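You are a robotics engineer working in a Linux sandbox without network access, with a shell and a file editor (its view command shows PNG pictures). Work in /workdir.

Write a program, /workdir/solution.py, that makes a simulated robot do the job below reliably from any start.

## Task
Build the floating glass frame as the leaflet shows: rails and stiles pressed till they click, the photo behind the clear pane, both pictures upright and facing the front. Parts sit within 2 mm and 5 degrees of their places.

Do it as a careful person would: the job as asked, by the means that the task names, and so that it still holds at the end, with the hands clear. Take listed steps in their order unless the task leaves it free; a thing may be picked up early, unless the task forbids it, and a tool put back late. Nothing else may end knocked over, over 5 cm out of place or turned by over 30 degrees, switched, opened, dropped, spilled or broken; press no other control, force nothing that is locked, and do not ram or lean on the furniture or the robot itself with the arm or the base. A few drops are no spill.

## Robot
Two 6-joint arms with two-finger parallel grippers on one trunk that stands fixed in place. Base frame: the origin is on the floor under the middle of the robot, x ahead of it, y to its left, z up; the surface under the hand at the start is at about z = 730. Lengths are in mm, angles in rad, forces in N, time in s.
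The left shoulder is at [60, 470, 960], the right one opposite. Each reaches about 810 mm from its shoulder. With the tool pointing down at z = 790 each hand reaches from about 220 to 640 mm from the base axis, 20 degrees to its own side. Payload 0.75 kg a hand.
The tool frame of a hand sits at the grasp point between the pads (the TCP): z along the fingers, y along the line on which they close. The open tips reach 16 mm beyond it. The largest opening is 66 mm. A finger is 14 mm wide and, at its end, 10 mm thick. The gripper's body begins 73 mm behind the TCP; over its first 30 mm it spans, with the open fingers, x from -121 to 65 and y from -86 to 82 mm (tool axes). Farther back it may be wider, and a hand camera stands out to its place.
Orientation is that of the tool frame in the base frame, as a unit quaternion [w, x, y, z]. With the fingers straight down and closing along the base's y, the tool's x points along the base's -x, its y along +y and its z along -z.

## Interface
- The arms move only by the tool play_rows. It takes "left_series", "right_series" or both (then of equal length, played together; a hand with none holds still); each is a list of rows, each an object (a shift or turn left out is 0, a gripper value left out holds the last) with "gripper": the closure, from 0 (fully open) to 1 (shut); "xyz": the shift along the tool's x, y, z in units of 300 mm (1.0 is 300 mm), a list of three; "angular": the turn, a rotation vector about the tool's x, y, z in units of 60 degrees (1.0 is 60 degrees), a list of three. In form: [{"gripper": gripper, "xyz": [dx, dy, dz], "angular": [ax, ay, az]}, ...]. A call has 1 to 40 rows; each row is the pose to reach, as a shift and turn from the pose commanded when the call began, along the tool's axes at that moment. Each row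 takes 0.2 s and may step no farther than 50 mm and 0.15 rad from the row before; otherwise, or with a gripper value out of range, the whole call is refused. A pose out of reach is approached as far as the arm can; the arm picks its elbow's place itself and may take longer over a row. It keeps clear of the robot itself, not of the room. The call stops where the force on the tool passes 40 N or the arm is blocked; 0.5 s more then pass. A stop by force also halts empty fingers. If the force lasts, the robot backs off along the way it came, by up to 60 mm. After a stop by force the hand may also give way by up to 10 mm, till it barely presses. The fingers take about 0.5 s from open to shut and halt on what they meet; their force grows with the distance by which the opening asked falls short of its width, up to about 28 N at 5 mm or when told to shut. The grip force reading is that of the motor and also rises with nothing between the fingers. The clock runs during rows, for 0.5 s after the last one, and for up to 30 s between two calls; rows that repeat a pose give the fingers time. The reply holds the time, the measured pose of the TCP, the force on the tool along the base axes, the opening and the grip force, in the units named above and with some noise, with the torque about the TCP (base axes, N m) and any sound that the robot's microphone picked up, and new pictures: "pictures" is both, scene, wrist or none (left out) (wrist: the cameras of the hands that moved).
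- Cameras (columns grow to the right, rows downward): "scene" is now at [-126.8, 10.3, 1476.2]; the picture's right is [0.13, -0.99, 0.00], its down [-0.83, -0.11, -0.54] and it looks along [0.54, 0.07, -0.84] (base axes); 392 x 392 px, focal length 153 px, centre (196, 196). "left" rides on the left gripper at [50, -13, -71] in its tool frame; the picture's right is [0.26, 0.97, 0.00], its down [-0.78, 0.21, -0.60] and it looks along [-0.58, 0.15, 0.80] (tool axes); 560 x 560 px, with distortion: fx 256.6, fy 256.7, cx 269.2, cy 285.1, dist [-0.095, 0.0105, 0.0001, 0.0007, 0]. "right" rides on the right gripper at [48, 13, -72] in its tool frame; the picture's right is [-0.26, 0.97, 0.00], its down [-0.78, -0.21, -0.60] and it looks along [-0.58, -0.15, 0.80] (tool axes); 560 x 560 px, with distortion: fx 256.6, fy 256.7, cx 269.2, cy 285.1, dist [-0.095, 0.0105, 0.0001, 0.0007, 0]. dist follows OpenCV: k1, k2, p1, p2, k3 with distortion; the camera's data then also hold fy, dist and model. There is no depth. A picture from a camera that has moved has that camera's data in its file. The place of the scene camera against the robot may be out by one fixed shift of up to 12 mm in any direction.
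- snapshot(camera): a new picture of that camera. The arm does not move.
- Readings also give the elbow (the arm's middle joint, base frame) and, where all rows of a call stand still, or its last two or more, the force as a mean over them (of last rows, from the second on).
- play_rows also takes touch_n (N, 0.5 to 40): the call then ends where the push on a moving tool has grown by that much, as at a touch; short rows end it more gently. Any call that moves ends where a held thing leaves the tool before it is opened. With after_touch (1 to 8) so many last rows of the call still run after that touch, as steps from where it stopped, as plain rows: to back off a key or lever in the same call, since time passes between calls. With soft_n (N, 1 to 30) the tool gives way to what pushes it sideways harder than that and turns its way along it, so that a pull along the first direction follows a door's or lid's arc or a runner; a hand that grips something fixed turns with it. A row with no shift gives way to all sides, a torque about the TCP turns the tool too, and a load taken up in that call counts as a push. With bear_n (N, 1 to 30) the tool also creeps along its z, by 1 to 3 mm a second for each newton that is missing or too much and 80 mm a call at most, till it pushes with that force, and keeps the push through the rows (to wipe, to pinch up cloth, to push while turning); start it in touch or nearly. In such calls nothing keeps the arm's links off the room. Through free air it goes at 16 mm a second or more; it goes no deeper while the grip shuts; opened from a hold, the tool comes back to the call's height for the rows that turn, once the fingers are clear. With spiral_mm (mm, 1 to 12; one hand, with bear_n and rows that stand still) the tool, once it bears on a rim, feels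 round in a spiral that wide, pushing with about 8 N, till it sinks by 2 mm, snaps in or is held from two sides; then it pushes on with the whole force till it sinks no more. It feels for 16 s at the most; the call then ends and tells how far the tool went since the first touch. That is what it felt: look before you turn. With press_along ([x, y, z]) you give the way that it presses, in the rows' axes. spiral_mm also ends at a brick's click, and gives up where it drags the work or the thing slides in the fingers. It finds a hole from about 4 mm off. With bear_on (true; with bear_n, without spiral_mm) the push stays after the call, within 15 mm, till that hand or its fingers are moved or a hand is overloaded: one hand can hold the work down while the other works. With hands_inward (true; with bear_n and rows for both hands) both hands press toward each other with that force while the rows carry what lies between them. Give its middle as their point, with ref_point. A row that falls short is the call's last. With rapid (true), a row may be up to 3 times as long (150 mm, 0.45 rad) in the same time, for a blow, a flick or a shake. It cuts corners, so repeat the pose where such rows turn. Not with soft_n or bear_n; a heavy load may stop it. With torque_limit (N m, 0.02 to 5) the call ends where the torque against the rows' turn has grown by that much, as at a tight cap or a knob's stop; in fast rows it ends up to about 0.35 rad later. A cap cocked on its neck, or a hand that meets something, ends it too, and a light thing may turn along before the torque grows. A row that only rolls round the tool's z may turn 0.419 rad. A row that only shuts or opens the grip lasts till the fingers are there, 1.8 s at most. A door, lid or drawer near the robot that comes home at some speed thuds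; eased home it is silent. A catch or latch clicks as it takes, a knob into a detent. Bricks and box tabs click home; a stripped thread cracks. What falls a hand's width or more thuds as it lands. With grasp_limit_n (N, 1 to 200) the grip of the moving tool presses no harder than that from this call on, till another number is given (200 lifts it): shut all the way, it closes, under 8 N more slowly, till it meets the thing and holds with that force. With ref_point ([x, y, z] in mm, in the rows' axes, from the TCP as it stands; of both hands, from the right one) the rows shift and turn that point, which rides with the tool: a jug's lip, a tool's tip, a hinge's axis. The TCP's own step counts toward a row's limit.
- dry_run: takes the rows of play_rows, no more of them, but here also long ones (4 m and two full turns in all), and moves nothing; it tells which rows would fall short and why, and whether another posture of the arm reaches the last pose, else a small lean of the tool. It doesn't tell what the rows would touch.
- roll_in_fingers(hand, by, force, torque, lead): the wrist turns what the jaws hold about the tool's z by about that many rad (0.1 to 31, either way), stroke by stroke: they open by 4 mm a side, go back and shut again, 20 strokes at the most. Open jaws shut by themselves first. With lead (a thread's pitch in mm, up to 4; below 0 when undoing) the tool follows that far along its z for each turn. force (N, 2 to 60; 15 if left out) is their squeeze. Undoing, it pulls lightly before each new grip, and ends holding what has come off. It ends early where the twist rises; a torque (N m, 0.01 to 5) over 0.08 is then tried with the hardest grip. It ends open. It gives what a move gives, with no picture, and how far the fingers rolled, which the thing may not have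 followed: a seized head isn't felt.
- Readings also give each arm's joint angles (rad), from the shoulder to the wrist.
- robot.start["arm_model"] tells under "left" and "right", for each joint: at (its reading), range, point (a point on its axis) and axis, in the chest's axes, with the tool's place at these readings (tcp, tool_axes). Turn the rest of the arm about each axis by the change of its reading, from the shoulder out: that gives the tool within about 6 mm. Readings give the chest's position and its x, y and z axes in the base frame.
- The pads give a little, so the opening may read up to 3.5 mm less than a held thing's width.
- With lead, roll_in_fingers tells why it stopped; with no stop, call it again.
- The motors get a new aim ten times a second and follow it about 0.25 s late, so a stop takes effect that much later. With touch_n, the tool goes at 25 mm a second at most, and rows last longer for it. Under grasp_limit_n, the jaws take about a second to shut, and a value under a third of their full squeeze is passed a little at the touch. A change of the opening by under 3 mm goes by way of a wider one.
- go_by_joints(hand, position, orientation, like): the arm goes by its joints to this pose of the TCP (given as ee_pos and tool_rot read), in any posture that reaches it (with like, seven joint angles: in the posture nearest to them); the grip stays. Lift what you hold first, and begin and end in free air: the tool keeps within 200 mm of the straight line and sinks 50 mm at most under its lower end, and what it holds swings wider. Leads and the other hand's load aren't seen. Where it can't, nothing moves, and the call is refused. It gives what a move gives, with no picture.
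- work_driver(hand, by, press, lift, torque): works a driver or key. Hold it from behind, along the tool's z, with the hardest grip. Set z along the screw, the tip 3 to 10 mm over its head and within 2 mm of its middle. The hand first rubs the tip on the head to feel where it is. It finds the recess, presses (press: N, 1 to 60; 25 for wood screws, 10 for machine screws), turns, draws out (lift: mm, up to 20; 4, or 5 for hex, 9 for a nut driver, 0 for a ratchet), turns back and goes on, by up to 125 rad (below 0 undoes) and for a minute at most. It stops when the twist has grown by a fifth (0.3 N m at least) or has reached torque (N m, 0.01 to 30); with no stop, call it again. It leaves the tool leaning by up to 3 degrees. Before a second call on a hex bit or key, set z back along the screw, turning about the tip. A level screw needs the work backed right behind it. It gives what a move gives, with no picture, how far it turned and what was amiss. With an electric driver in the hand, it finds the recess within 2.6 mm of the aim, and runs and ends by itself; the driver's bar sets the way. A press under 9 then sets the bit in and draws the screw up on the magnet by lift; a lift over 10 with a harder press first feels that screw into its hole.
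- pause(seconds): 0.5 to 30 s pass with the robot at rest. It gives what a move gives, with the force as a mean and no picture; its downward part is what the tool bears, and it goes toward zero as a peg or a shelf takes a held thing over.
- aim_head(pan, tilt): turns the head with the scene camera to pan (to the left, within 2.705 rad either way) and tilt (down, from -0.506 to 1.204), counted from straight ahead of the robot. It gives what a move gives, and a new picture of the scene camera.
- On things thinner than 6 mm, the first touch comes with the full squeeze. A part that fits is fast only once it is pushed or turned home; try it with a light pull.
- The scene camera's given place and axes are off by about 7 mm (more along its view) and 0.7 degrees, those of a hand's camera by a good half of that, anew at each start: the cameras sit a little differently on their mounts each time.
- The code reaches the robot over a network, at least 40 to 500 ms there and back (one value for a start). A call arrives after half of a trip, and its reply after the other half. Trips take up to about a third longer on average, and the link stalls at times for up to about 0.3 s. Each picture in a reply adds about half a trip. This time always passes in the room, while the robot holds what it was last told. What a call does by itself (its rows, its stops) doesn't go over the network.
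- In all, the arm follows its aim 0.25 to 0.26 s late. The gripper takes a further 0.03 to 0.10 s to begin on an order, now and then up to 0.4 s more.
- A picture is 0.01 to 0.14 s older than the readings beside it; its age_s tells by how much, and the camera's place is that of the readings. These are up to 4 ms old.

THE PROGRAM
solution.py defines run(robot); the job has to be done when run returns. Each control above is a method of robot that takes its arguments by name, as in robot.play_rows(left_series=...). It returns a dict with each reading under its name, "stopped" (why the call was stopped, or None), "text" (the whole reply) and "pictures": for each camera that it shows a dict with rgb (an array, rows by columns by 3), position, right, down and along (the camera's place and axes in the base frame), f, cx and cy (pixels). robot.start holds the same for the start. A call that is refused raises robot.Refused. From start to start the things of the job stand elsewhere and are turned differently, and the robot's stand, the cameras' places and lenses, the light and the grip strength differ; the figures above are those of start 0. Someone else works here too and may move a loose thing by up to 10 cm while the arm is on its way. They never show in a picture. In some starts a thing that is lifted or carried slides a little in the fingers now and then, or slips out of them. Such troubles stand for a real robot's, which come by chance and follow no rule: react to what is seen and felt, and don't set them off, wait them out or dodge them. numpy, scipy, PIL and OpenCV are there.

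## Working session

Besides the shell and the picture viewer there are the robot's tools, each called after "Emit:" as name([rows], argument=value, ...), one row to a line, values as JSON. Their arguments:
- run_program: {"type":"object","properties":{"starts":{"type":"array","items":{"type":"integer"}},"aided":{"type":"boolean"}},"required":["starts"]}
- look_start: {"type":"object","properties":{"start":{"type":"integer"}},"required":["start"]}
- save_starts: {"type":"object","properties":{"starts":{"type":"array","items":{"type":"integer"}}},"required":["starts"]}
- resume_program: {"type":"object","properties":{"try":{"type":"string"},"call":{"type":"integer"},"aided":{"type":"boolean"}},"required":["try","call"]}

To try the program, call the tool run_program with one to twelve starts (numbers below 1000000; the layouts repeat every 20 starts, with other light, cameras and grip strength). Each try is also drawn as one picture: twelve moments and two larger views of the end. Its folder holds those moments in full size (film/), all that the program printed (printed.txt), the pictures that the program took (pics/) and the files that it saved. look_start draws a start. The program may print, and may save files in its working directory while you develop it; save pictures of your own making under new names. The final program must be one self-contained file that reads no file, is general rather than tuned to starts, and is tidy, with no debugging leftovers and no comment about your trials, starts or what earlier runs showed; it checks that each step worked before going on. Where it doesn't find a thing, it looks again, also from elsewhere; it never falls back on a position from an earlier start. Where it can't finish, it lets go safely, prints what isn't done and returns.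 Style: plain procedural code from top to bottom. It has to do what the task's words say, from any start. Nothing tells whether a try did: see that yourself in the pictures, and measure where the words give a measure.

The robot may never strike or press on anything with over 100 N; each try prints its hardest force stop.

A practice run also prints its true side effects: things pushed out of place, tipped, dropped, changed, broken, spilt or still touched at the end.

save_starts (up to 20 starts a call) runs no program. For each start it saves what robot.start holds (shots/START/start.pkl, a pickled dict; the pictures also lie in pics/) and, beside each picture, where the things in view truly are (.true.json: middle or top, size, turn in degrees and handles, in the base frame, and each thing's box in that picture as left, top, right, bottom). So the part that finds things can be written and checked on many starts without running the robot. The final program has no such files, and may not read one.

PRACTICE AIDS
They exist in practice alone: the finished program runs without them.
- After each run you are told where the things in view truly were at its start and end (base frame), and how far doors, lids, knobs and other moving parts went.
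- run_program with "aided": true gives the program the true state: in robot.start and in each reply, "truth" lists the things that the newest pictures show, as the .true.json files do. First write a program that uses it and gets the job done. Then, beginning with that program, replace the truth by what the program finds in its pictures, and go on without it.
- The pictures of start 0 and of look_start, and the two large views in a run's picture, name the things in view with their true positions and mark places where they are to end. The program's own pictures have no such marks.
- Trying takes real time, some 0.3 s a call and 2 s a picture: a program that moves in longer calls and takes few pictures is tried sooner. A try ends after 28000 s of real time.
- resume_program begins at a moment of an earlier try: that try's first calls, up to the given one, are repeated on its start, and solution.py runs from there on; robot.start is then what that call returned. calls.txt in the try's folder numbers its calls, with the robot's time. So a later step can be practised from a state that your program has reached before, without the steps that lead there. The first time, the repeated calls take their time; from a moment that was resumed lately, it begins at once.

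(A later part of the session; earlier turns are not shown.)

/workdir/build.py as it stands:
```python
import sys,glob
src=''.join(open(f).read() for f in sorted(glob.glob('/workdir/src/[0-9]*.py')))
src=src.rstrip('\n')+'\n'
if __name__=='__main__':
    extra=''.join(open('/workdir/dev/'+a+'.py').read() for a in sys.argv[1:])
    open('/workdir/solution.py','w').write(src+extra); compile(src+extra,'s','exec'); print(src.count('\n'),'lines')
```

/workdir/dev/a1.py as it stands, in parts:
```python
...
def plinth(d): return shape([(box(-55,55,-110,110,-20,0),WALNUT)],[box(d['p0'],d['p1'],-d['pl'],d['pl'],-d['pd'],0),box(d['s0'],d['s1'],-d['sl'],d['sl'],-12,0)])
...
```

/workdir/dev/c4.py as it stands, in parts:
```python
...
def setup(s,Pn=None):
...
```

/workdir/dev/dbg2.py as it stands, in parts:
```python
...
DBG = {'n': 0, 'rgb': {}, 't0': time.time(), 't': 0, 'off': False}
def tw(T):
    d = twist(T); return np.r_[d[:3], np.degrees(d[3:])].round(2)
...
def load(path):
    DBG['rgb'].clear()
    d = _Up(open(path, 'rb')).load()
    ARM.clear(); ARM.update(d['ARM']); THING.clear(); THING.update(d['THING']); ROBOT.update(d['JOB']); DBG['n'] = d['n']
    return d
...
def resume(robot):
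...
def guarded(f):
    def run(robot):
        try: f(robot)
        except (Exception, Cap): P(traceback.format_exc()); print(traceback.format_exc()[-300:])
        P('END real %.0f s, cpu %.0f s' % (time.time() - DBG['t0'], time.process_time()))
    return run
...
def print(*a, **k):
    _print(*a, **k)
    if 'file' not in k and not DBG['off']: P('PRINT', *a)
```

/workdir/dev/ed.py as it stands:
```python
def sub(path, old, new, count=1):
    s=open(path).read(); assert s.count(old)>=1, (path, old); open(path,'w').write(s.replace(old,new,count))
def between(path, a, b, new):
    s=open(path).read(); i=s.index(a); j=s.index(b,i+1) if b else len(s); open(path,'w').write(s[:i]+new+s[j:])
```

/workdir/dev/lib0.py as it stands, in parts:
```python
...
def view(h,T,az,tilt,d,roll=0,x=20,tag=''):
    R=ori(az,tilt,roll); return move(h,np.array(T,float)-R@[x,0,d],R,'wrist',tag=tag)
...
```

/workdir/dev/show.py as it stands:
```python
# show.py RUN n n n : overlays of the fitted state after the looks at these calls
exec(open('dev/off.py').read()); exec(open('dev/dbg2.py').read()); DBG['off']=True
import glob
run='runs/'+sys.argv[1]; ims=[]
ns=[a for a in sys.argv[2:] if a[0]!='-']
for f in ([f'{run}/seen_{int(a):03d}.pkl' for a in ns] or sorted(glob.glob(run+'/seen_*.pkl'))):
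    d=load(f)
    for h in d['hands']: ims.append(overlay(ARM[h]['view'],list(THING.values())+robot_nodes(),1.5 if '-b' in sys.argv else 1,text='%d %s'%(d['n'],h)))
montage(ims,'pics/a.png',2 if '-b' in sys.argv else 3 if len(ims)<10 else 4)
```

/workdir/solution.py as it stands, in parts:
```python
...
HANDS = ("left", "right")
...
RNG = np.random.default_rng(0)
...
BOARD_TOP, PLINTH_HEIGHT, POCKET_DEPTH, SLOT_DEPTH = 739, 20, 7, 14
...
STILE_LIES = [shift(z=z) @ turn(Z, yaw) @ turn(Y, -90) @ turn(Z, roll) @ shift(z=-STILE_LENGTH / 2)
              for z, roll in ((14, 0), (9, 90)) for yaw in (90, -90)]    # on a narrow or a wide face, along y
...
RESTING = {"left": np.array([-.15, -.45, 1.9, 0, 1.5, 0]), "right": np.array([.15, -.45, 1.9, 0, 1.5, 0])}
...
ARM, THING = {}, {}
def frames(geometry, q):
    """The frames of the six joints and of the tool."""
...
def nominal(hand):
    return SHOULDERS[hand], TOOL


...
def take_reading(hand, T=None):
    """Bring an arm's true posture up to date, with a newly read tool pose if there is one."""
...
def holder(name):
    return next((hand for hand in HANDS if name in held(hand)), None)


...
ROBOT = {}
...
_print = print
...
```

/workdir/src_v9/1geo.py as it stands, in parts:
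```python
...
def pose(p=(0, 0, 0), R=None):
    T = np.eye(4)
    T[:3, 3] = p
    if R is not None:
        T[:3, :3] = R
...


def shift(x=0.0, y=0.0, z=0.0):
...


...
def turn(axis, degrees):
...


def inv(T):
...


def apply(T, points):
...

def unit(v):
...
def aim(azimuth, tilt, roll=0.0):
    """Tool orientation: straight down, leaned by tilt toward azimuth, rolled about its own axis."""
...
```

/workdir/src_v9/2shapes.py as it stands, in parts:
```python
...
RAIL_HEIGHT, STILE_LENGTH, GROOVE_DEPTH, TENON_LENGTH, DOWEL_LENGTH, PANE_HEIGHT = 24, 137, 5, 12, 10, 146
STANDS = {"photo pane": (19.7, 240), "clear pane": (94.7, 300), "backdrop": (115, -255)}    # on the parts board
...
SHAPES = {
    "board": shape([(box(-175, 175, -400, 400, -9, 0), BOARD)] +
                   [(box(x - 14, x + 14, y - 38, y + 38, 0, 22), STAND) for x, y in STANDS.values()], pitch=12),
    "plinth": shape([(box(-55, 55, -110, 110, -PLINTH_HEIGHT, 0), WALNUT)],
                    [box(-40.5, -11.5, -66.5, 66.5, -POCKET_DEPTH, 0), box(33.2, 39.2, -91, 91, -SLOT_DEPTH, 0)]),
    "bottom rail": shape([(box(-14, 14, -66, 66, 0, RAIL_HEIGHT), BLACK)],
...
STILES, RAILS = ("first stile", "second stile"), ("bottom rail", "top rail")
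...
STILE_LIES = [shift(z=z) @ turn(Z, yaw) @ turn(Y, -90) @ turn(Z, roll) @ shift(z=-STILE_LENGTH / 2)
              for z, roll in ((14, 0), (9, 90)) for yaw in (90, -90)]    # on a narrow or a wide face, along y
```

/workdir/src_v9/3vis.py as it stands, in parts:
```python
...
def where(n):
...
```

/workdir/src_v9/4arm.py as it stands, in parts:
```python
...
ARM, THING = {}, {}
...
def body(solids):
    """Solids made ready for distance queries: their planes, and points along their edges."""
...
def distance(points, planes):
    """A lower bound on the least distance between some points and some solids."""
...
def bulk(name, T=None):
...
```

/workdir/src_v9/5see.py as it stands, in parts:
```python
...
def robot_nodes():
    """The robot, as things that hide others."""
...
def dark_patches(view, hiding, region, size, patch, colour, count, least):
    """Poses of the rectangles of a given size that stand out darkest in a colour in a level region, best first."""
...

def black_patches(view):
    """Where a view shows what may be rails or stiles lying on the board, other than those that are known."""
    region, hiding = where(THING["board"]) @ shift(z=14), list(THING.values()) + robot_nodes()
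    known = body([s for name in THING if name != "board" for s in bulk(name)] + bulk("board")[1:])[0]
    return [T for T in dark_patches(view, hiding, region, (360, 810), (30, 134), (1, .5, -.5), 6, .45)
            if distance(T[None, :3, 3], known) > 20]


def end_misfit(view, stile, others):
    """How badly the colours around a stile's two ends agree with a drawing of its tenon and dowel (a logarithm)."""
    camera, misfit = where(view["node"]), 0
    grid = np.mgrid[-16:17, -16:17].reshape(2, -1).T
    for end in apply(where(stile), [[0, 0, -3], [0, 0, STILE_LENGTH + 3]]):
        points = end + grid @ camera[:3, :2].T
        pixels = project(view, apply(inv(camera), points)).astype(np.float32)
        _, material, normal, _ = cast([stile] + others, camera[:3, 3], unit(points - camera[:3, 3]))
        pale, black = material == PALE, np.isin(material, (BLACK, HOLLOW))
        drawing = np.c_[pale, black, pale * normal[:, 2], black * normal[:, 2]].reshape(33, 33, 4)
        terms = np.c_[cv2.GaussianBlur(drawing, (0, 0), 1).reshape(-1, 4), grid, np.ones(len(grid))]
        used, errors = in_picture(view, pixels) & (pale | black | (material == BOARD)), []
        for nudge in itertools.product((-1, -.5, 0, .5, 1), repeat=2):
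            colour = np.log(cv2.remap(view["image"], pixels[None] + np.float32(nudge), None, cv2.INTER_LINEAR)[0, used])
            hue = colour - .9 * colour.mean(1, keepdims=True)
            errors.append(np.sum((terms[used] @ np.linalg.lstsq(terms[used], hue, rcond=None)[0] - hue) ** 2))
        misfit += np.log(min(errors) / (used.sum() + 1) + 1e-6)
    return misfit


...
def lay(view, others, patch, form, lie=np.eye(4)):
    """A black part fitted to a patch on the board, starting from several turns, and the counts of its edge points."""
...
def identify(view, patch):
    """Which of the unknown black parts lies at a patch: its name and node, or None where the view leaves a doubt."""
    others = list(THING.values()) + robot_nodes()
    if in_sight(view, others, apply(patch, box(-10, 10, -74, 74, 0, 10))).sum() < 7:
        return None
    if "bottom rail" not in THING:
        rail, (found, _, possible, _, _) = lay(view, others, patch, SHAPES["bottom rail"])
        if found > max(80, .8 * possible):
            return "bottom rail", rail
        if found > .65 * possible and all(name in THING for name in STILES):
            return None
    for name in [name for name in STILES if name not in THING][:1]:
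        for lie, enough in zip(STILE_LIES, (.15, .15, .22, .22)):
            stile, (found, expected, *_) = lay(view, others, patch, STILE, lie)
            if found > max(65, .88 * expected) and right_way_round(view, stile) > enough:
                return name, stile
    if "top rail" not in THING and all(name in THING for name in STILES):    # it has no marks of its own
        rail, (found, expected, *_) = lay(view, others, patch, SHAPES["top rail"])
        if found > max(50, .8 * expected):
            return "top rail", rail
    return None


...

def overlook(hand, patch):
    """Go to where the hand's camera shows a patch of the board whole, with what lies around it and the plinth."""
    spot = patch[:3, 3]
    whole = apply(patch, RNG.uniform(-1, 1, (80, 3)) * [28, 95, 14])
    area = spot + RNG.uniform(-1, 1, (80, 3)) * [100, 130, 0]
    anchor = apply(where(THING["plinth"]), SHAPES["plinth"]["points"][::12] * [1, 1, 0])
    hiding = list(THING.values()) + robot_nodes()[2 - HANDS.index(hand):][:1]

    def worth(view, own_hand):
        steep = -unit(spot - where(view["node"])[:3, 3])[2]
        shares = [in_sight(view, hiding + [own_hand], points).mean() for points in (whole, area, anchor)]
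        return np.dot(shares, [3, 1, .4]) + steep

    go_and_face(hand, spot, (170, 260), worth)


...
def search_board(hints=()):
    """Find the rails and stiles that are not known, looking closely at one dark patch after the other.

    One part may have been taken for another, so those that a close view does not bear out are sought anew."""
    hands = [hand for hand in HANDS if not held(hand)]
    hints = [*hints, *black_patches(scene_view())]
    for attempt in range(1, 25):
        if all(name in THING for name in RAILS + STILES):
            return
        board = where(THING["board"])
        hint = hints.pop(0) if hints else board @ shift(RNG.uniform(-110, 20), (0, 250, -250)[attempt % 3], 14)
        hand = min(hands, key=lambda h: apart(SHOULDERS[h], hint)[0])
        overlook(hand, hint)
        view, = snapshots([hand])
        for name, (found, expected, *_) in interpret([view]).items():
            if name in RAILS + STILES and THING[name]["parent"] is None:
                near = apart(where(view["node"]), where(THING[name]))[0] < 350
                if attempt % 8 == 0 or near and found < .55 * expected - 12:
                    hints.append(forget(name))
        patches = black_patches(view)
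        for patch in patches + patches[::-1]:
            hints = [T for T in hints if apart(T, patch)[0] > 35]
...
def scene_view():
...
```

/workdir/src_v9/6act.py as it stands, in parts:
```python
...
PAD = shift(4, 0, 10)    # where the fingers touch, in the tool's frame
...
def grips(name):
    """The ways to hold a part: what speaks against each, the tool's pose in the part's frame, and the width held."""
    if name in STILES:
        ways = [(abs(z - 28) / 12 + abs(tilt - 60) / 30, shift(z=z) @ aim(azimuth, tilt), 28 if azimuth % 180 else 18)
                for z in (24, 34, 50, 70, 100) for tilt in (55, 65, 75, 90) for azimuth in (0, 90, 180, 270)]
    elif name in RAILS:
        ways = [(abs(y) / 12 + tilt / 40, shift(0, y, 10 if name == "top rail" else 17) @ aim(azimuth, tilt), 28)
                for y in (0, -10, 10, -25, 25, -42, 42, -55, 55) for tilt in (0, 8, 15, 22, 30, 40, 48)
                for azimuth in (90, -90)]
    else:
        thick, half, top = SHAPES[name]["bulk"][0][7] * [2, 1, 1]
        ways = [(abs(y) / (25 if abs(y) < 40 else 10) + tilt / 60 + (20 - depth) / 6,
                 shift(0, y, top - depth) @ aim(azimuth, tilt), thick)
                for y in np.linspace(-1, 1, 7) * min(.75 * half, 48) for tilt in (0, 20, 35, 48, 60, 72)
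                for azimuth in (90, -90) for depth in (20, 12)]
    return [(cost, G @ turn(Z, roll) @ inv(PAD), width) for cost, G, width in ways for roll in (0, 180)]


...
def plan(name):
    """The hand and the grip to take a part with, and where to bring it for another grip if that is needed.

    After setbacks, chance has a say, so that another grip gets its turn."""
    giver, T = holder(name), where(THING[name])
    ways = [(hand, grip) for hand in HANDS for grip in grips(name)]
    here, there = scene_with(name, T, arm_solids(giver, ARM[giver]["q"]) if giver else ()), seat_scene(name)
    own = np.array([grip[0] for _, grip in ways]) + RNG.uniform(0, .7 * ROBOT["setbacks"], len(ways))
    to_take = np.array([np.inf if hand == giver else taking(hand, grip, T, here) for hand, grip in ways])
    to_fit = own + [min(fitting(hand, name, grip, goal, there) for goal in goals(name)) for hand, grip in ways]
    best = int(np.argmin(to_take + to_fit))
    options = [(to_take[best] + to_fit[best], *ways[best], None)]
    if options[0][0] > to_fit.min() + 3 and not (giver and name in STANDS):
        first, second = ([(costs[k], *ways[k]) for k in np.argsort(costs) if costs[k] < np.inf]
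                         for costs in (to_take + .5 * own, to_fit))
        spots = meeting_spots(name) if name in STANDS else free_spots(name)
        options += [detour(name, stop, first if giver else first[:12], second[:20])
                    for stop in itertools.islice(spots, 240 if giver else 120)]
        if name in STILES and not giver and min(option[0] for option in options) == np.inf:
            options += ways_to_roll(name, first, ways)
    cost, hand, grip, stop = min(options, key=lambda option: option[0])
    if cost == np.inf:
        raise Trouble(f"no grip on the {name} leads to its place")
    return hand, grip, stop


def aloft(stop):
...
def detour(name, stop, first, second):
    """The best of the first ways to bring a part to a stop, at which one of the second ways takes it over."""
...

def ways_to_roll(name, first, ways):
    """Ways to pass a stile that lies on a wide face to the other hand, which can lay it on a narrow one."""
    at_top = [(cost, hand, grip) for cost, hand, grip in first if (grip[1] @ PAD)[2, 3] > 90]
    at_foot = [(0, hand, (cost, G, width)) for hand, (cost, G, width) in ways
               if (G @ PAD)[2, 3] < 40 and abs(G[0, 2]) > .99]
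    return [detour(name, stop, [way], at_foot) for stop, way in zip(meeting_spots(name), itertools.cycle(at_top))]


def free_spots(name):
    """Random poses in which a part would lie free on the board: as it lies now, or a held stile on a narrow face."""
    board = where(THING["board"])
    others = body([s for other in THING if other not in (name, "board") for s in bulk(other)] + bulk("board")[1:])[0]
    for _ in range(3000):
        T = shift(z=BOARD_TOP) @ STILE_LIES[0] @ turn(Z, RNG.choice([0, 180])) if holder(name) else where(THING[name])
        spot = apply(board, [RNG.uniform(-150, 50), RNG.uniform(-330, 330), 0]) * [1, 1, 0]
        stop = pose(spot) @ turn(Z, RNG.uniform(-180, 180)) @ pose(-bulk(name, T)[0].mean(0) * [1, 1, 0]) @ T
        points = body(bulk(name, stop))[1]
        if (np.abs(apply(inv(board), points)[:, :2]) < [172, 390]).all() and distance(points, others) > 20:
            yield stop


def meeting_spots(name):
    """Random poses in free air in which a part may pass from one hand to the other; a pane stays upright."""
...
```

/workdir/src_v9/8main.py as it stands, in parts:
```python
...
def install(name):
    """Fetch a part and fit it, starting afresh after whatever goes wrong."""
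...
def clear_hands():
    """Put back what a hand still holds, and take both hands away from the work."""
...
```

View /workdir/pics/a.png

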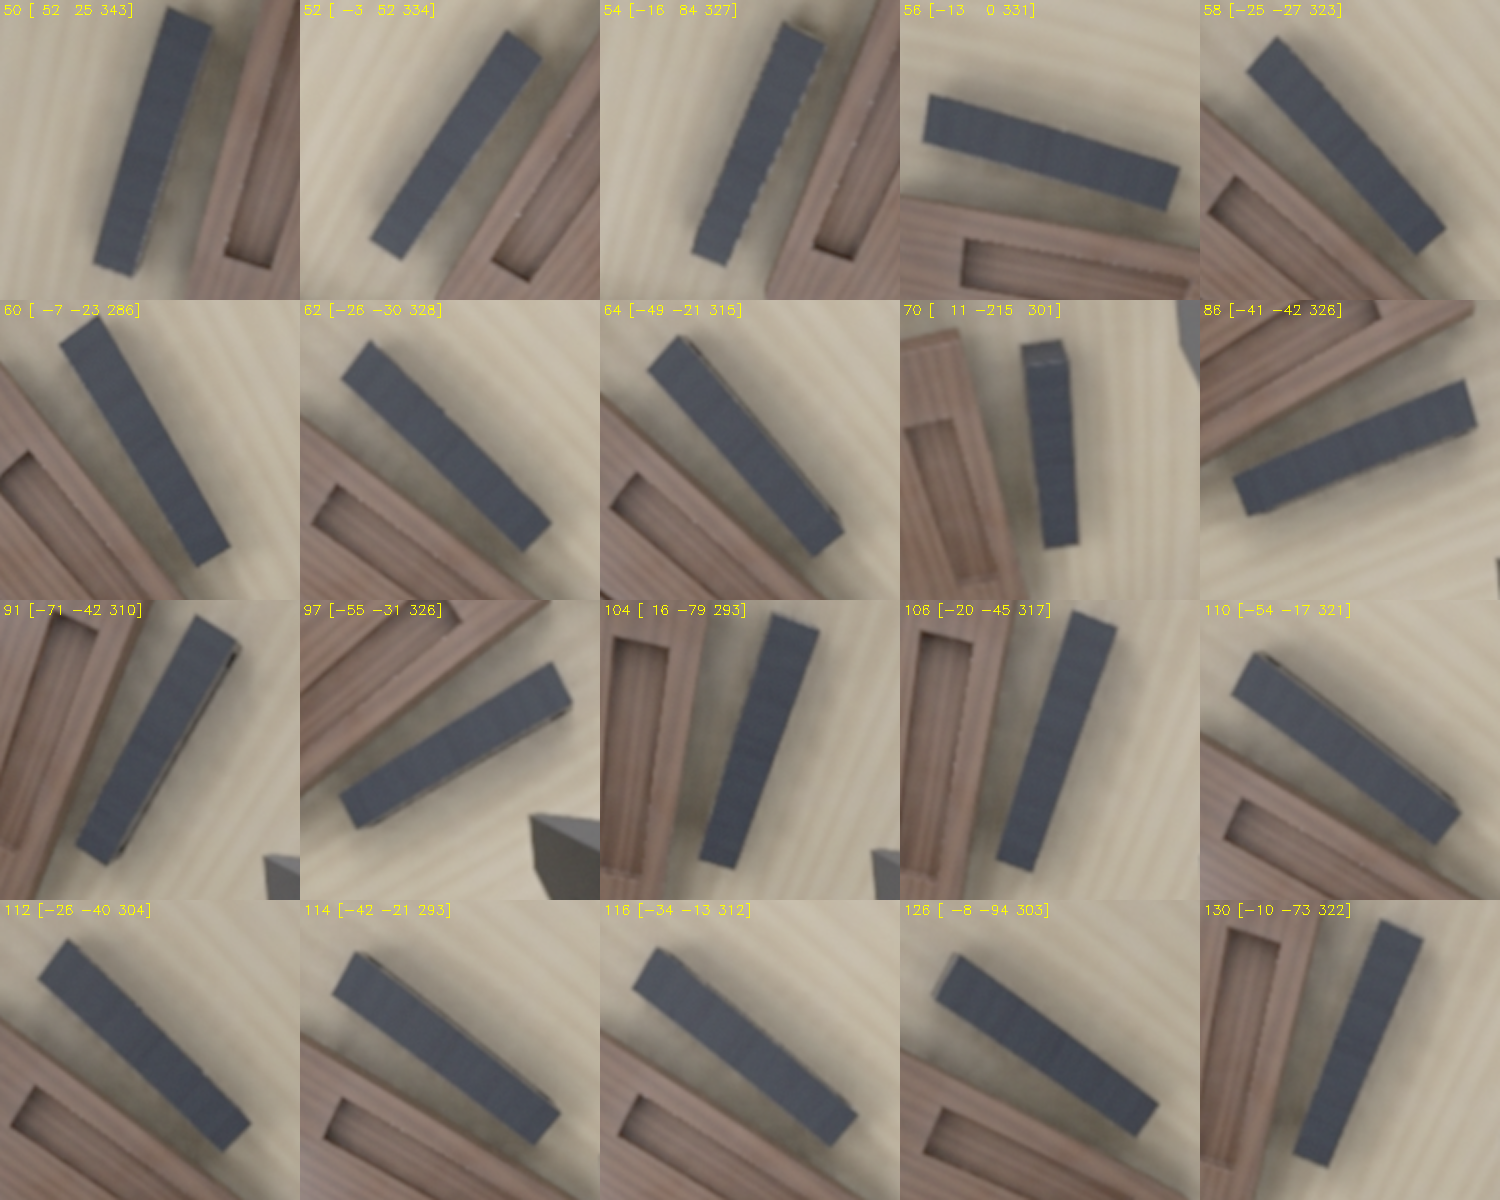

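```bash
cd /workdir && cat dev/t19.py; echo ---; cat dev/t17.py; echo ---; sed -n 48,53p runs/039_start234/calls.txt; cat > /tmp/e3.py <<'EOF'
exec(open('dev/ed.py').read())
sub('src/2shapes.py','''# on a narrow or a wide face, along y
''','''# on a narrow or a wide face, along y
TOPPLED = [shift(z=14) @ turn(Y, roll) @ shift(z=-RAIL_HEIGHT / 2) for roll in (90, -90)]    # the bottom rail
''')
sub('src/5see.py','''        if found > .65 * possible and all(name in THING for name in STILES):
            return None
''','''        if all(name in THING for name in STILES):
            (_, plain), (rail, grooved) = sorted((lay(view, others, patch, SHAPES["bottom rail"], lie)
                                                  for lie in TOPPLED), key=lambda option: option[1][2])
            if grooved[0] > max(plain[0] + 40, .8 * grooved[2]):
                return "bottom rail", rail
            if found > .65 * possible:
                return None
''')
sub('src/5see.py','''def overlook(hand, patch):
    """Go to where the hand's camera shows a patch of the board whole, with what lies around it and the plinth."""
    spot = patch[:3, 3]
''','''def overlook(hand, patch, side=0):
    """Go to where the hand's camera shows a patch of the board whole, with what lies around it and the plinth.

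    The view is from above, or slants in from one of the patch's long sides."""
    spot, upward = patch[:3, 3], patch[:3, :3] @ [2.4 * side, 0, 3 if side else 1]
''')
sub('src/5see.py','''        steep = -unit(spot - where(view["node"])[:3, 3])[2]
''','')
sub('src/5see.py','''[3, 1, .4]) + steep''','''[3, 1, .4]) + unit(where(view["node"])[:3, 3] - spot) @ upward''')
sub('src/5see.py','''    hints = [*hints, *black_patches(scene_view())]
    for attempt in range(1, 25):
        if all(name in THING for name in RAILS + STILES):
            return
''','''    hints, sides = [*hints, *black_patches(scene_view())], itertools.cycle((0, 0, -1, 1, -1, 1))
    for attempt in range(1, 25):
        unknown = [name for name in RAILS + STILES if name not in THING]
        if not unknown:
            return
''')
sub('src/5see.py','''        overlook(hand, hint)
''','''        overlook(hand, hint, next(sides) if unknown == ["bottom rail"] else 0)    # it may have fallen on its side
''')
sub('src/6act.py','''                for azimuth in (90, -90)]
    else:''','''                for azimuth in (90, -90)]
        ways += [(4 + tilt / 40, inv(lie) @ shift(0, 42 * end, 21) @ aim(-90 * end, tilt), RAIL_HEIGHT)
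                 for lie in TOPPLED if name == "bottom rail" for end in (-1, 1) for tilt in (0, 15, 30, 45)]
    else:''')
sub('src/6act.py','''        if name in STILES and not giver and min(''','''        if name not in STANDS and not giver and min(''')
between('src/6act.py','def ways_to_roll(','def free_spots(','''def ways_to_roll(name, first, ways):
    """Ways to pass a part that has fallen on a wrong face to the other hand, which can lay it on a right one."""
    if name in STILES:
        giving = [(cost, hand, grip) for cost, hand, grip in first if (grip[1] @ PAD)[2, 3] > 90]
        laying = [(0, hand, (cost, G, width)) for hand, (cost, G, width) in ways
                  if (G @ PAD)[2, 3] < 40 and abs(G[0, 2]) > .99]
    else:
        giving = first
        laying = [(0, hand, (cost, G, width)) for hand, (cost, G, width) in ways
                  if 20 < abs((G @ PAD)[1, 3]) < 30 and -.9 < G[2, 2] < -.7]
    return [detour(name, stop, [way], laying) for stop, way in zip(meeting_spots(name), itertools.cycle(giving))]


''')
EOF
python /tmp/e3.py; python - <<'EOF'
import sys; sys.argv=['x']
exec(open('/workdir/dev/off.py').read())
for c,G,w in grips('bottom rail')[-32::2][:8]: print(round(c,2),(G@PAD)[:3,3],G[:3,2],G[:3,1],w)
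for c,G,w in grips('bottom rail')[:252][120:128:2]: print(round(c,2),(G@PAD)[:3,3],G[:3,2],G[:3,1],w)
EOF
```

```text
# practice: every part is let go once just after it has entered its seat; one-camera looks at held rails are refused once
_enter2 = enter
def enter(hand, name):
    r = _enter2(hand, name)
    if r and name not in DBG and name not in PANES:
        DBG[name] = 1; ease_off(hand); set_grip(hand, ARM[hand]['width'] + 6)
        THING[name].update(T=where(THING[name]), parent=None); print('dropped', name)
        raise Missing(name, 'has slipped out of the fingers')
    return r
_lah = look_at_held
def look_at_held(hands, name):
    if len(hands) == 1 and name in RAILS + ('photo pane',) and ('w', name) not in DBG:
        DBG['w', name] = 1; watch(OTHER[holder(name)], name); return _lah(HANDS, name)
    return _lah(hands, name)
DBG['allow'] = 900
run = guarded(run)
---
# practice: backdrop only, repeated releases
def leave_upright(hand, name):
    width, across = ARM[hand]["width"], where(THING["plinth"])[:3, 0]
    DBG['cap'] = 1e9
    ease_off(hand)
    lodge(THING[name], THING["plinth"], inv(where(THING["plinth"])) @ where(THING[name]), *PLAY[name])
    start = tool(hand)
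    def at(): return apply(inv(where(THING['plinth']) @ PLACES[name]) @ tool(hand), PAD[:3, 3])[0]
    x0 = at()
    def go(x, pace): glide(hand, pose(across * (x - x0)) @ start, pace)
    for cycle in range(9):
        room = (3.5, 2.7, 6)[cycle % 3]; leans = []
        if cycle: set_grip(hand, width + 1.5); go((6, -6)[cycle % 2], 3)
        set_grip(hand, width + 2 * room)
        for k in range(6):
            call("pause", seconds=1.5)
            lean = lean_of(name); leans.append('%.1f(%.1f)' % (lean, at()))
            if abs(lean) < 1.3 and abs(at()) < room - 1.5 or k == 5: break
            side = np.sign(lean - at())
            go(side * (2.5 - room), .7)
        set_grip(hand, width + 26)
        call("pause", seconds=1.5)
        print(hand[0], room, *leans, '-> %.1f' % lean_of(name))
    draw_back(hand, width + SPARE + 8)
    print('last %.1f' % lean_of(name))
def run(robot):
    get_bearings(robot)
    install('backdrop')
    clear_hands()
run = guarded(run)
---
48 174.3 s play_rows
49 179.0 s play_rows
50 179.1 s snapshot
51 187.0 s play_rows
52 187.2 s snapshot
53 194.9 s play_rows
4.0 [ -7. -42.  12.] [ 1.  0. -0.] [-0.  0. -1.] 24
4.38 [ -7. -42.  12.] [ 0.97  0.26 -0.  ] [-0.  0. -1.] 24
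4.75 [ -7. -42.  12.] [ 0.87  0.5  -0.  ] [-0.  0. -1.] 24
5.12 [ -7. -42.  12.] [0.71 0.71 0.  ] [-0.  0. -1.] 24
4.0 [-7. 42. 12.] [ 1. -0. -0.] [0. 0. 1.] 24
4.38 [-7. 42. 12.] [ 0.97 -0.26 -0.  ] [0. 0. 1.] 24
4.75 [-7. 42. 12.] [ 0.87 -0.5  -0.  ] [0. 0. 1.] 24
5.12 [-7. 42. 12.] [ 0.71 -0.71  0.  ] [0. 0. 1.] 24
2.46 [ 0. 25. 17.] [ 0.    0.26 -0.97] [-1.  0.  0.] 28
2.46 [ 0. 25. 17.] [ 0.   -0.26 -0.97] [1. 0. 0.] 28
2.63 [ 0. 25. 17.] [ 0.    0.37 -0.93] [-1.  0.  0.] 28
2.63 [ 0. 25. 17.] [ 0.   -0.37 -0.93] [1. 0. 0.] 28
```

```bash
cd /workdir && cat > /tmp/e4.py <<'EOF'
exec(open('dev/ed.py').read())
sub('src/6act.py','''or a held stile on a narrow face."""''','''or if it is held, on a right face."""''')
sub('src/6act.py','''        T = shift(z=BOARD_TOP) @ STILE_LIES[0] @ turn(Z, RNG.choice([0, 180])) if holder(name) else where(THING[name])
''','''        lie = STILE_LIES[0] @ turn(Z, RNG.choice([0, 180])) if name in STILES else np.eye(4)
        T = shift(z=BOARD_TOP) @ lie if holder(name) else where(THING[name])
''')
sub('src/6act.py','''    options = [(to_take[best] + to_fit[best], *ways[best], None)]
    if options[0][0] > to_fit.min() + 3 and''','''    direct = np.inf if giver and name not in STANDS else to_take[best] + to_fit[best]    # once rolled, it is laid down
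    options = [(direct, *ways[best], None)]
    if direct > to_fit.min() + 3 and''')
EOF
python /tmp/e4.py; python build.py; awk 'length>120{print FILENAME": "FNR": "length}' solution.py
cat > dev/k2.py <<'EOF'
# toppled rail: planning over layouts and poses
exec(open('dev/c4.py').read())
ROBOT['setbacks']=0; rng=np.random.default_rng(int(sys.argv[1])); name='bottom rail'
def P(*a):
    if a[0]=='PLAN': _print('   ',a[2],a[3],a[5].round(),a[7].round(1),None if a[11] is None else a[11][:3].round(),a[12],end=' |')
for s in [int(a) for a in sys.argv[2:]]:
    setup(s)
    for h in HANDS: take_reading(h,frames(nominal(h),RESTING[h])[-1])
    x,y,yaw=rng.uniform(-150,-90),rng.uniform(-60,120),rng.uniform(-25,25)
    THING[name]['T']=where(THING['plinth'])@shift(x,y,-20)@turn(Z,yaw)@TOPPLED[rng.integers(2)]
    _print('\nlayout',s,round(x),round(y),round(yaw),end='')
    try:
        for k in range(5):
            hand,grip,stop=plan(name)
            if stop is None: break
            g=holder(name)
            if g: THING[name].update(T=where(THING[name]),parent=None); take_reading(g,frames(nominal(g),RESTING[g])[-1])
            if aloft(stop):
                take_reading(hand,stop@grip[1]); ARM[hand]['opening']=grip[2]
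                THING[name].update(T=inv(grip[1]),parent=ARM[hand]['tool'])
            else: THING[name].update(T=stop,parent=None)
    except Trouble as t: _print(t)
EOF
(timeout 400 python dev/k2.py 1 14 4 1 > /tmp/k1.txt 2>&1 &); timeout 400 python dev/k2.py 2 0 8 6 > /tmp/k2.txt 2>&1; sleep 5; cat /tmp/k1.txt /tmp/k2.txt
```

```text
1943 lines

layout 0 -134 -6 16    left cost 4.0 [ -7. -42.  12.] [ 1.  0. -0.] [-85.  -1. 216.] 15.6s |    right cost 1.0 [ 0.  0. 17.] [ 0.  -0.6 -0.8] [-168.  -13.  -20.] 12.3s |    left cost 0.0 [ 0.  0. 17.] [ 0.  0. -1.] None 4.9s |
layout 8 -114 71 -16    left cost 4.0 [ -7. -42.  12.] [ 1.  0. -0.] [-129.  -74.  219.] 18.8s |    right cost 1.6 [ 0. 10. 17.] [ 0.  -0.5 -0.9] [-116.  -40.  -20.] 14.1s |    left cost 0.0 [ 0.  0. 17.] [ 0.  0. -1.] None 4.8s |
layout 6 -147 -11 8    left cost 4.0 [-7. 42. 12.] [ 1. -0. -0.] [-147.  -74.  202.] 17.5s |    right cost 1.6 [  0. -10.  17.] [ 0.   0.5 -0.9] [-182.  -14.  -20.] 19.8s |    left cost 0.0 [ 0.  0. 17.] [ 0.  0. -1.] None 4.1s |
```

```bash
cd /workdir && sleep 10; cat /tmp/k1.txt; echo; echo "039_start234 50" > resume.txt; cat > dev/t20.py <<'EOF'
# practice: go on from a moment at which the bottom rail lies on its side, up to the rail's being in its place
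_lay = lay
def lay(view, others, patch, form, lie=np.eye(4)):
    r = _lay(view, others, patch, form, lie); P('LAY', [k for k, s in SHAPES.items() if s is form][0], tw(lie)[3:], r[1][:3].round(), 'cam', (where(view['node']) - patch)[:3, 3].round()); return r
def run(robot):
    resume(robot)
    search_board([where(THING['plinth']) @ shift(-90, -20, -6)])
    install('bottom rail')
    clear_hands()
run = guarded(run)
EOF
python build.py dbg2 t20
```

```text
layout 14 -119 111 -18    left cost 4.0 [  7. -42.  12.] [-1.  0. -0.] [-131.   88.  214.] 18.9s |    right cost 0.8 [ 0.  0. 17.] [ 0.  -0.5 -0.9] [-124.  -23.  -20.] 37.7s |    right cost 0.0 [ 0.  0. 17.] [ 0.  0. -1.] None 4.5s |
layout 4 -131 16 16    left cost 4.0 [ 7. 42. 12.] [-1. -0. -0.] [ -71. -146.  239.] 15.5s |    right cost 0.8 [ 0.  0. 17.] [ 0.   0.5 -0.9] [-166.   30.  -20.] 16.3s |    left cost 0.8 [ 0.  0. 17.] [ 0.  -0.5 -0.9] None 2.2s |
layout 1 -125 39 -24    left cost 4.0 [ 7. 42. 12.] [-1. -0. -0.] [-77. -58. 217.] 15.6s |    right cost 0.8 [ 0.  0. 17.] [ 0.   0.5 -0.9] [-179.   59.  -20.] 16.7s |    right cost 0.8 [ 0.  0. 17.] [ 0.   0.5 -0.9] None 3.5s |
1943 lines
```

Emit:
resume_program(try="039_start234", call=50)

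```text
start 234: the program ran to its end; ended at 437 s after 50 calls; force stops 0; side effects: none; picture: runs/040_start234/film.png
truly, at the start (base frame, mm): sunset photo pane middle [443.0, 190.0, 816.0], turned -90.0 degrees; clear cover pane middle [518.0, 250.0, 816.0], turned -90.0 degrees; backdrop picture middle [538.0, -305.0, 850.0], turned -90.0 degrees; mortised bottom rail middle [375.0, 187.0, 751.0], turned -107.0 degrees; grooved stile middle [368.0, -232.0, 753.0], turned -88.0 degrees; grooved stile middle [360.0, -286.0, 753.0], turned -93.0 degrees; nailed top rail middle [423.0, -371.0, 747.0], turned -157.0 degrees; floating frame parts board middle [425.0, -50.0, 745.0], turned -90.0 degrees; weighted plinth middle [475.0, -50.0, 749.0], turned -90.0 degrees; round foot middle [520.0, -545.0, 739.0], turned -90.0 degrees; finial collar middle [520.0, -625.0, 735.0], turned -90.0 degrees; tapered stem middle [610.0, -545.0, 741.0], turned -90.0 degrees; floating glass frame leaflet middle [767.0, -73.0, 863.0], turned -91.0 degrees
truly, at the end (base frame, mm): sunset photo pane middle [443.0, 190.0, 816.0], turned -90.0 degrees; clear cover pane middle [518.0, 250.0, 816.0], turned -90.0 degrees; backdrop picture middle [538.0, -305.0, 850.0], turned -90.0 degrees; mortised bottom rail middle [427.0, -84.0, 771.0], turned 85.0 degrees; grooved stile middle [368.0, -232.0, 753.0], turned -88.0 degrees; grooved stile middle [360.0, -286.0, 753.0], turned -93.0 degrees; nailed top rail middle [423.0, -371.0, 747.0], turned -157.0 degrees; weighted plinth middle [475.0, -50.0, 749.0], turned -90.0 degrees; floating frame parts board middle [425.0, -50.0, 745.0], turned -90.0 degrees; floating glass frame leaflet middle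 [767.0, -73.0, 863.0], turned -91.0 degrees
RESUMED (np.float64(0.5337602083032427), '/workdir/runs/039_start234/seen_050.pkl')
  search_board([where(THING['plinth']) @ shift(-90, -20, -6)])
    ~~~~~~~~~~~~^^^^^^^^^^^^^^^^^^^^^^^^^^^^^^^^^^^^^^^^^^^^^^^^
  File "solution.py", line 1176, in search_board
    raise Trouble("not all rails and stiles are to be found")
<run_path>.Trouble: not all rails and stiles are to be found
```

```bash
cd /workdir && ./lg 040_start234 50 62 'innov|miss \[' | cut -c1-200 | head -40; python dev/show.py 040_start234 53 55 57 59 61 63
```

```text
[50 0s] RESUMED (np.float64(0.5337602083032427), '/workdir/runs/039_start234/seen_050.pkl')
[50 0s] PRINT RESUMED (np.float64(0.5337602083032427), '/workdir/runs/039_start234/seen_050.pkl')
[52 183s] r 7 at [362.9 -64.41 1008.19] F [6.3, 8.5, 1.7] op 66.1 
[53 183s] LOOK ['right'] () 0.7s plinth 259/325 board 25/28 photo 64/67 clear 52/54 backdr 343/343 first 129/129 second 152/163 top ra 44/44
[54 189s] r 11 at [455.61 -293.76 987.89] F [6.2, 2.0, 0.6] op 66.1 
[55 189s] LOOK ['right'] () 0.5s plinth 209/265 board 19/19 backdr 205/205 first 68/69 second 186/189 top ra 94/94
[56 196s] r 12 at [292.74 -43.4 921.88] F [0.7, 2.9, -0.6] op 66.1 
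[57 196s] LOOK ['right'] () 0.5s plinth 212/284 board 32/37 photo 130/139 backdr 46/46 first 198/200 second 150/170 top ra 67/67
[57 196s] photo pane moved [0.2 1.02 0.03 -0.01 0.05 -0.09] at [-29.58 240.64 -15.71 0.02 -1.16 -0.23] sd [0.41 0.46 0.22 0.09 0.31 0.15]
[58 204s] r 21 at [385.01 -261.73 1001.45] F [2.0, 0.6, -2.1] op 66.1 
[59 204s] LOOK ['right'] () 0.4s plinth 34/36 board 12/12 backdr 227/232 first 185/185 second 91/95 top ra 105/105
[60 210s] r 17 at [352.69 -269.71 1001.82] F [2.9, 2.6, 0.7] op 66.1 
[61 210s] LOOK ['right'] () 0.5s plinth 251/283 board 33/33 backdr 223/223 first 164/167 second 89/96 top ra 108/108
[62 217s] r 15 at [444.4 -147.93 988.29] F [0.2, 1.1, 1.4] op 66.1 
```

View /workdir/pics/a.png

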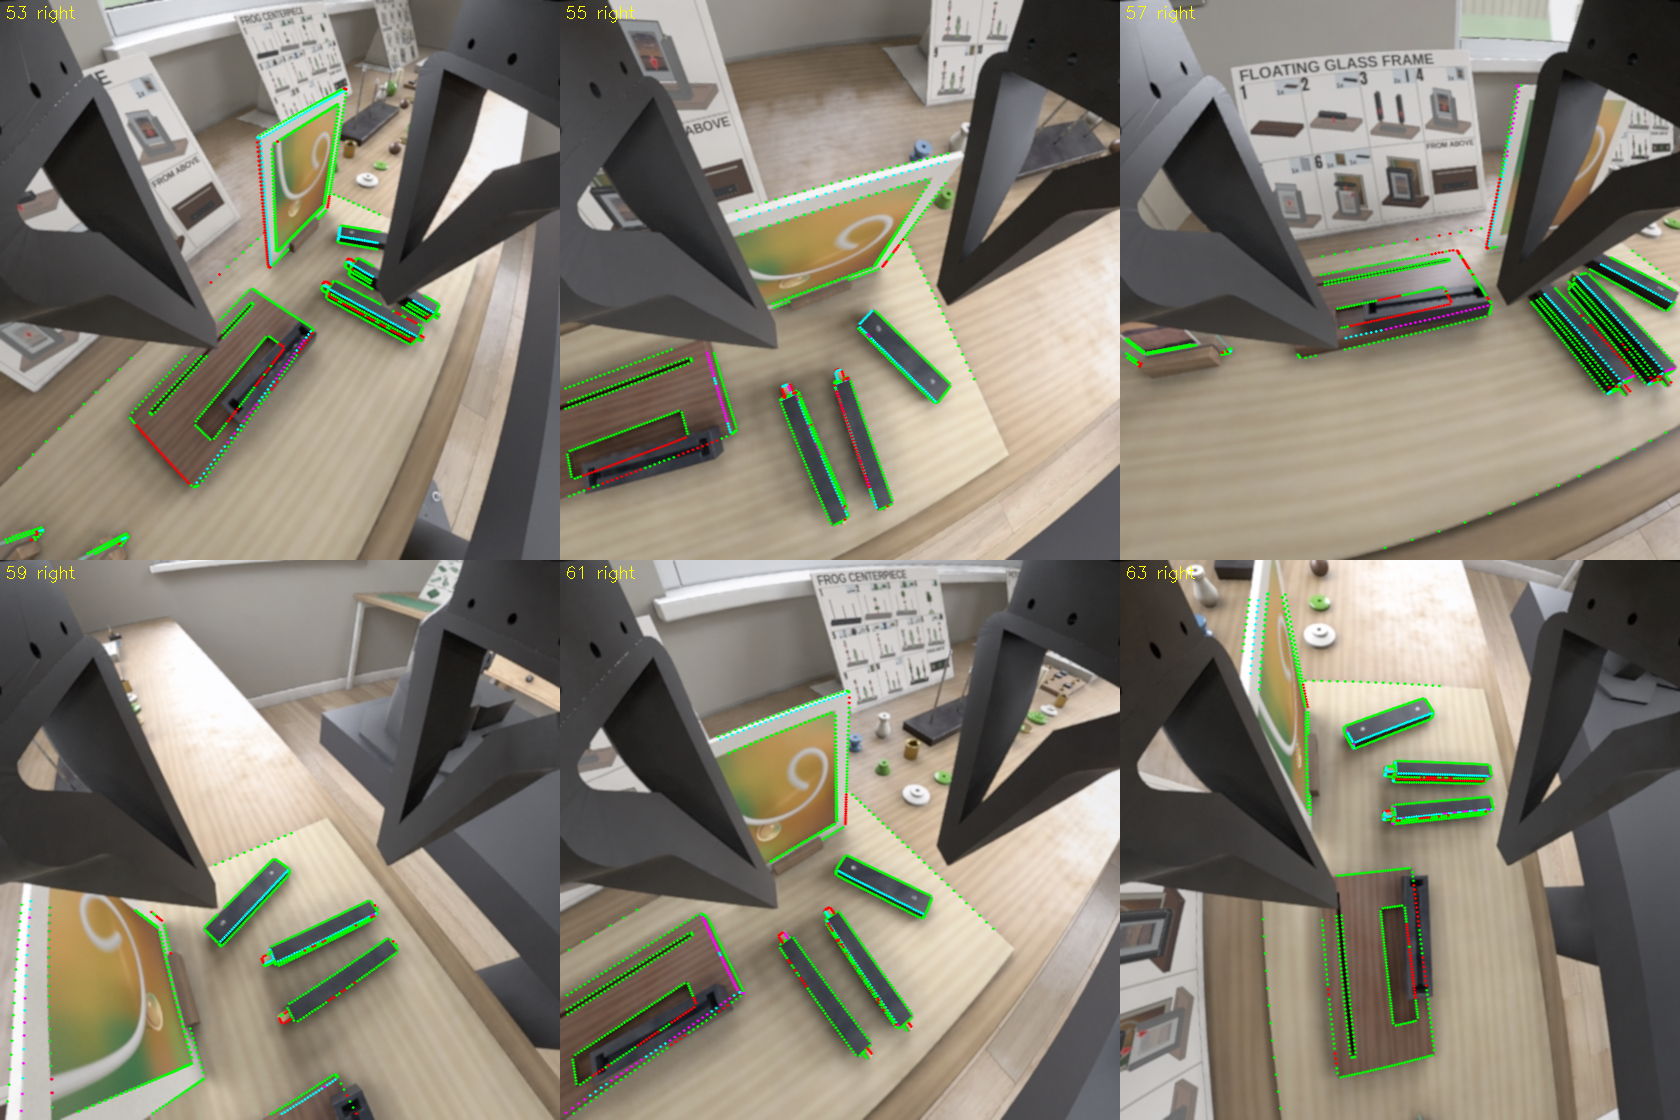

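```bash
cd /workdir && cat > dev/slips.py <<'EOF'
import re,glob,numpy as np
for f in sorted(glob.glob('runs/02[0-9]*/log.txt')+glob.glob('runs/03*/log.txt')):
    L=open(f).read().splitlines()
    for i,l in enumerate(L):
        m=re.search(r'PRINT the (.*?) has slipped',l)
        if not m: continue
        name=m[1]
        j=next((k for k in range(i,0,-1) if re.search(r'\] +[lr] \d+ .* op 0\.[0-9]|left the tool',L[k])),None)
        a=next((L[k] for k in range(i,0,-1) if name+' moved' in L[k]),'')
        b=next((L[k] for k in range(i,len(L)) if name+' moved' in L[k]),'')
        at=lambda s:np.round([float(x) for x in re.search(r'at \[(.*?)\]',s)[1].split()]).astype(int) if s else None
        ph=next((re.search(r'(BEGIN|RESULT) (\w+)|PLAN',L[k])[0] for k in range(i,0,-1) if re.search(r'(BEGIN|RESULT) (\w+)|PLAN',L[k])),'')
        r=re.search(r'\] +([lr] \d+)',L[j])[1] if j else ''; row=re.search(r'row (\d+)',L[j]) if j else None
        print(f.split('/')[1],l.split()[0][1:],name[:6],'|',ph,'|',r,row and row[1],'tool',at(L[j]) if j else '','last',at(a)[:3] if a else '','found',at(b)[:3] if b else '')
EOF
python dev/slips.py
```

```text
021_start26 257 photo  | BEGIN carry_over | l 20 8 tool [ 504  320 1052] last [-33 242  11] found [-32 244 -16]
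023_start50 213 photo  | PLAN | l 8 8 tool [445 229 921] last [-24 237 -16] found [-24 240 -16]
023_start50 319 clear  | PLAN | l 8 8 tool [520 290 930] last [ 46 298 -17] found [ 46 300 -17]
023_start54 18 bottom | PLAN | l 10 10 tool [362 -29 805] last [-100  239   11] found [-133  -15  -20]
025_start63 15 bottom | BEGIN carry_over | l 40 9 tool [327 257 866] last [-143  252   11] found [-164  222  -20]
025_start70 15 bottom | PLAN | l 8 None tool [345 262 799] last [-127  249  -20] found 
025_start71 66 first  | PLAN | l 8 8 tool [331 -41 794] last [-150 -189   -6] found 
026_start70 389 top ra | PLAN | r 40 9 tool [ 378 -267  829] last [ -96 -331   14] found [ -82 -309  -17]
026_start95 188 photo  | PLAN | l 8 8 tool [433 216 921] last [-22 246 -16] found [-21 247 -16]
027_start100 349 top ra | BEGIN carry_over | l 40 14 tool [270  31 943] last [-158    8   12] found [-182  -17  -19]
027_start102 97 first  | BEGIN carry_over | l 39 15 tool [374  89 824] last [-156   44   29] found [-149   71  -11]
027_start106 33 bottom | PLAN | l 8 None tool [381 281 799] last [-147  179  -20] found [-150  180  -20]
027_start108 50 first  | PLAN | r 8 8 tool [383 -70 792] last [ -46 -243   -6] found [ -47 -246   -6]
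027_start108 70 first  | PLAN | r 17 11 tool [339   5 860] last [ -49 -246   26] found 
027_start116 261 top ra | PLAN | r 33 14 tool [ 396 -174  794] last [-113 -338   12] found [-118 -299  -20]
027_start116 277 top ra | PLAN | r 8 8 tool [ 395 -205  792] last [-118 -299  -20] found [-120 -297  -20]
030_start106 16 backdr | PLAN | r 8 8 tool [ 595 -195  985] last [  65 -254  -16] found [  67 -257  -16]
033_start120 39 bottom | PLAN | l 8 8 tool [326 175 798] last [-141  121  -20] found [-145  122  -20]
033_start120 91 first  | PLAN | r 13 1 tool [349  13 797] last [-117  -72    5] found [-116  -75   -6]
033_start126 333 top ra | BEGIN enter | l 14 6 tool [504 111 953] last [-24   0 168] found 
034_start134 262 photo  | BEGIN carry_over | l 17 7 tool [ 472  146 1020] last [-21 241  21] found [-24 243 -16]
035_start148 15 bottom | PLAN | l 8 8 tool [328 399 800] last [-159  261  -20] found [-160  254  -20]
035_start148 120 second | BEGIN carry_over | l 40 15 tool [427  23 865] last [ -37 -181   28] found [  10 -144  -11]
036_start136 79 first  | PLAN | r 25 25 tool [347 -48 798] last [  -7 -199   27] found [-162 -178   -6]
036_start148 19 bottom | PLAN |  None tool  last [-160  260  -20] found [-159  258  -20]
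036_start175 237 top ra | PLAN | r 32 21 tool [297 -84 930] last [-104 -323   13] found [-156  -84  -20]
038_start195 105 second | BEGIN carry_over | r 40 13 tool [ 423 -251  815] last [ -46 -237   28] found [ -27 -231   -6]
038_start198 200 clear  | PLAN | l 8 None tool [510 349 910] last [ 49 301 -16] found [ 50 295 -16]
038_start213 296 backdr | PLAN | r 33 8 tool [ 497 -169 1034] last [  73 -257  -16] found [  49 -270  -15]
039_start199 241 top ra | PLAN | r 8 8 tool [ 362 -257  791] last [-101 -326  -20] found [-100 -329  -20]
039_start199 277 top ra | PLAN | l 8 None tool [324 -21 793] last [-145  -90  -20] found [-144  -94  -20]
039_start213 271 top ra | PLAN | l 8 8 tool [408 -23 792] last [-144  -82  -20] found [-143  -82  -20]
039_start221 20 bottom | PLAN | l 10 8 tool [343 248 817] last [-93 262  13] found [-107  249  -20]
039_start221 39 bottom | BEGIN carry_over | l 40 10 tool [366 151 864] last [-107  248   14] found [-121  181  -20]
039_start228 200 clear  | PLAN | l 10 10 tool [513 446 934] last [ 42 300 -16] found [ 41 300 -16]
039_start230 163 second | BEGIN carry_over | r 31 30 tool [ 279 -113  795] last [ -4 -68  83] found [ -18 -287  -10]
039_start233 49 first  | PLAN | r 8 None tool [ 492 -205  796] last [ -47 -242   -6] found [ -44 -240   -6]
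039_start234 44 bottom | BEGIN carry_over | r 11 10 tool [425 -53 814] last [-142  -61   16] found 
```

```bash
cd /workdir && cat > /tmp/e5.py <<'EOF'
exec(open('dev/ed.py').read())
between('src/5see.py','def black_patches(','def end_misfit(','''def black_patches(view):
    """Where a view shows what may be unknown rails or stiles lying on the board, or fallen on the plinth."""
    hiding, patches = list(THING.values()) + robot_nodes(), []
    for ground, size, room in (("board", (360, 810), 20), ("plinth", (200, 350), 8)):
        region, extent = where(THING[ground]) @ shift(z=14), SHAPES[ground]["bulk"][0][7, :2] + (ground == "board") * 9
        known = body([s for name in THING if name not in ("board", ground) for s in bulk(name)] + bulk("board")[1:])[0]
        patches += [T for T in dark_patches(view, hiding, region, size, (30, 134), (1, .5, -.5), 6, .45)
                    if distance(T[None, :3, 3], known) > room and (np.abs((inv(region) @ T)[:2, 3]) < extent).all()]
    return patches


''')
sub('src/6act.py','''        T = shift(z=BOARD_TOP) @ lie if holder(name) else where(THING[name])
        spot = apply(board, [RNG.uniform(-150, 50), RNG.uniform(-330, 330), 0]) * [1, 1, 0]
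        stop = pose(spot) @ turn(Z, RNG.uniform(-180, 180)) @ pose(-bulk(name, T)[0].mean(0) * [1, 1, 0]) @ T
''','''        T = lie if holder(name) else where(THING[name])
        corners = bulk(name, T)[0]
        spot = board @ shift(RNG.uniform(-150, 50), RNG.uniform(-330, 330)) @ turn(Z, RNG.uniform(-180, 180))
        stop = spot @ shift(*-corners[:, :2].mean(0), -corners[:, 2].min()) @ T
''')
EOF
python /tmp/e5.py; cat > dev/k3.py <<'EOF'
# plinth-level patches in ordinary views
exec(open('dev/off.py').read()); exec(open('dev/dbg2.py').read()); DBG['off']=True
import glob,collections
C=collections.Counter()
for f in sorted(glob.glob(sys.argv[1])):
    d=load(f)
    if d['n']>int(sys.argv[2]): continue
    for h in d['hands'][:1]:
        ps=[T for T in black_patches(ARM[h]['view']) if T[2,3]>765]; C[len(ps)]+=1
        if ps: _print(f,[tw(inv(where(THING['plinth']))@T)[[0,1,5]].round() for T in ps])
_print(C)
EOF
python dev/k3.py 'runs/040*/seen_0[56]*.pkl' 70; python dev/k3.py 'runs/03[89]*/seen_0[01]*.pkl' 14
```

```text
runs/040_start234/seen_053.pkl [array([-40., -35., -10.])]
runs/040_start234/seen_055.pkl [array([-44., -27.,   0.])]
runs/040_start234/seen_057.pkl [array([-52., -35.,  -5.])]
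runs/040_start234/seen_061.pkl [array([-40., -31.,   0.])]
runs/040_start234/seen_063.pkl [array([-44., -35., -10.])]
runs/040_start234/seen_066.pkl [array([-44., -15.,   0.]), array([-12.,  17.,  60.])]
runs/040_start234/seen_068.pkl [array([-44., -35., -10.])]
Counter({1: 6, 0: 1, 2: 1})
Counter({0: 121})
```

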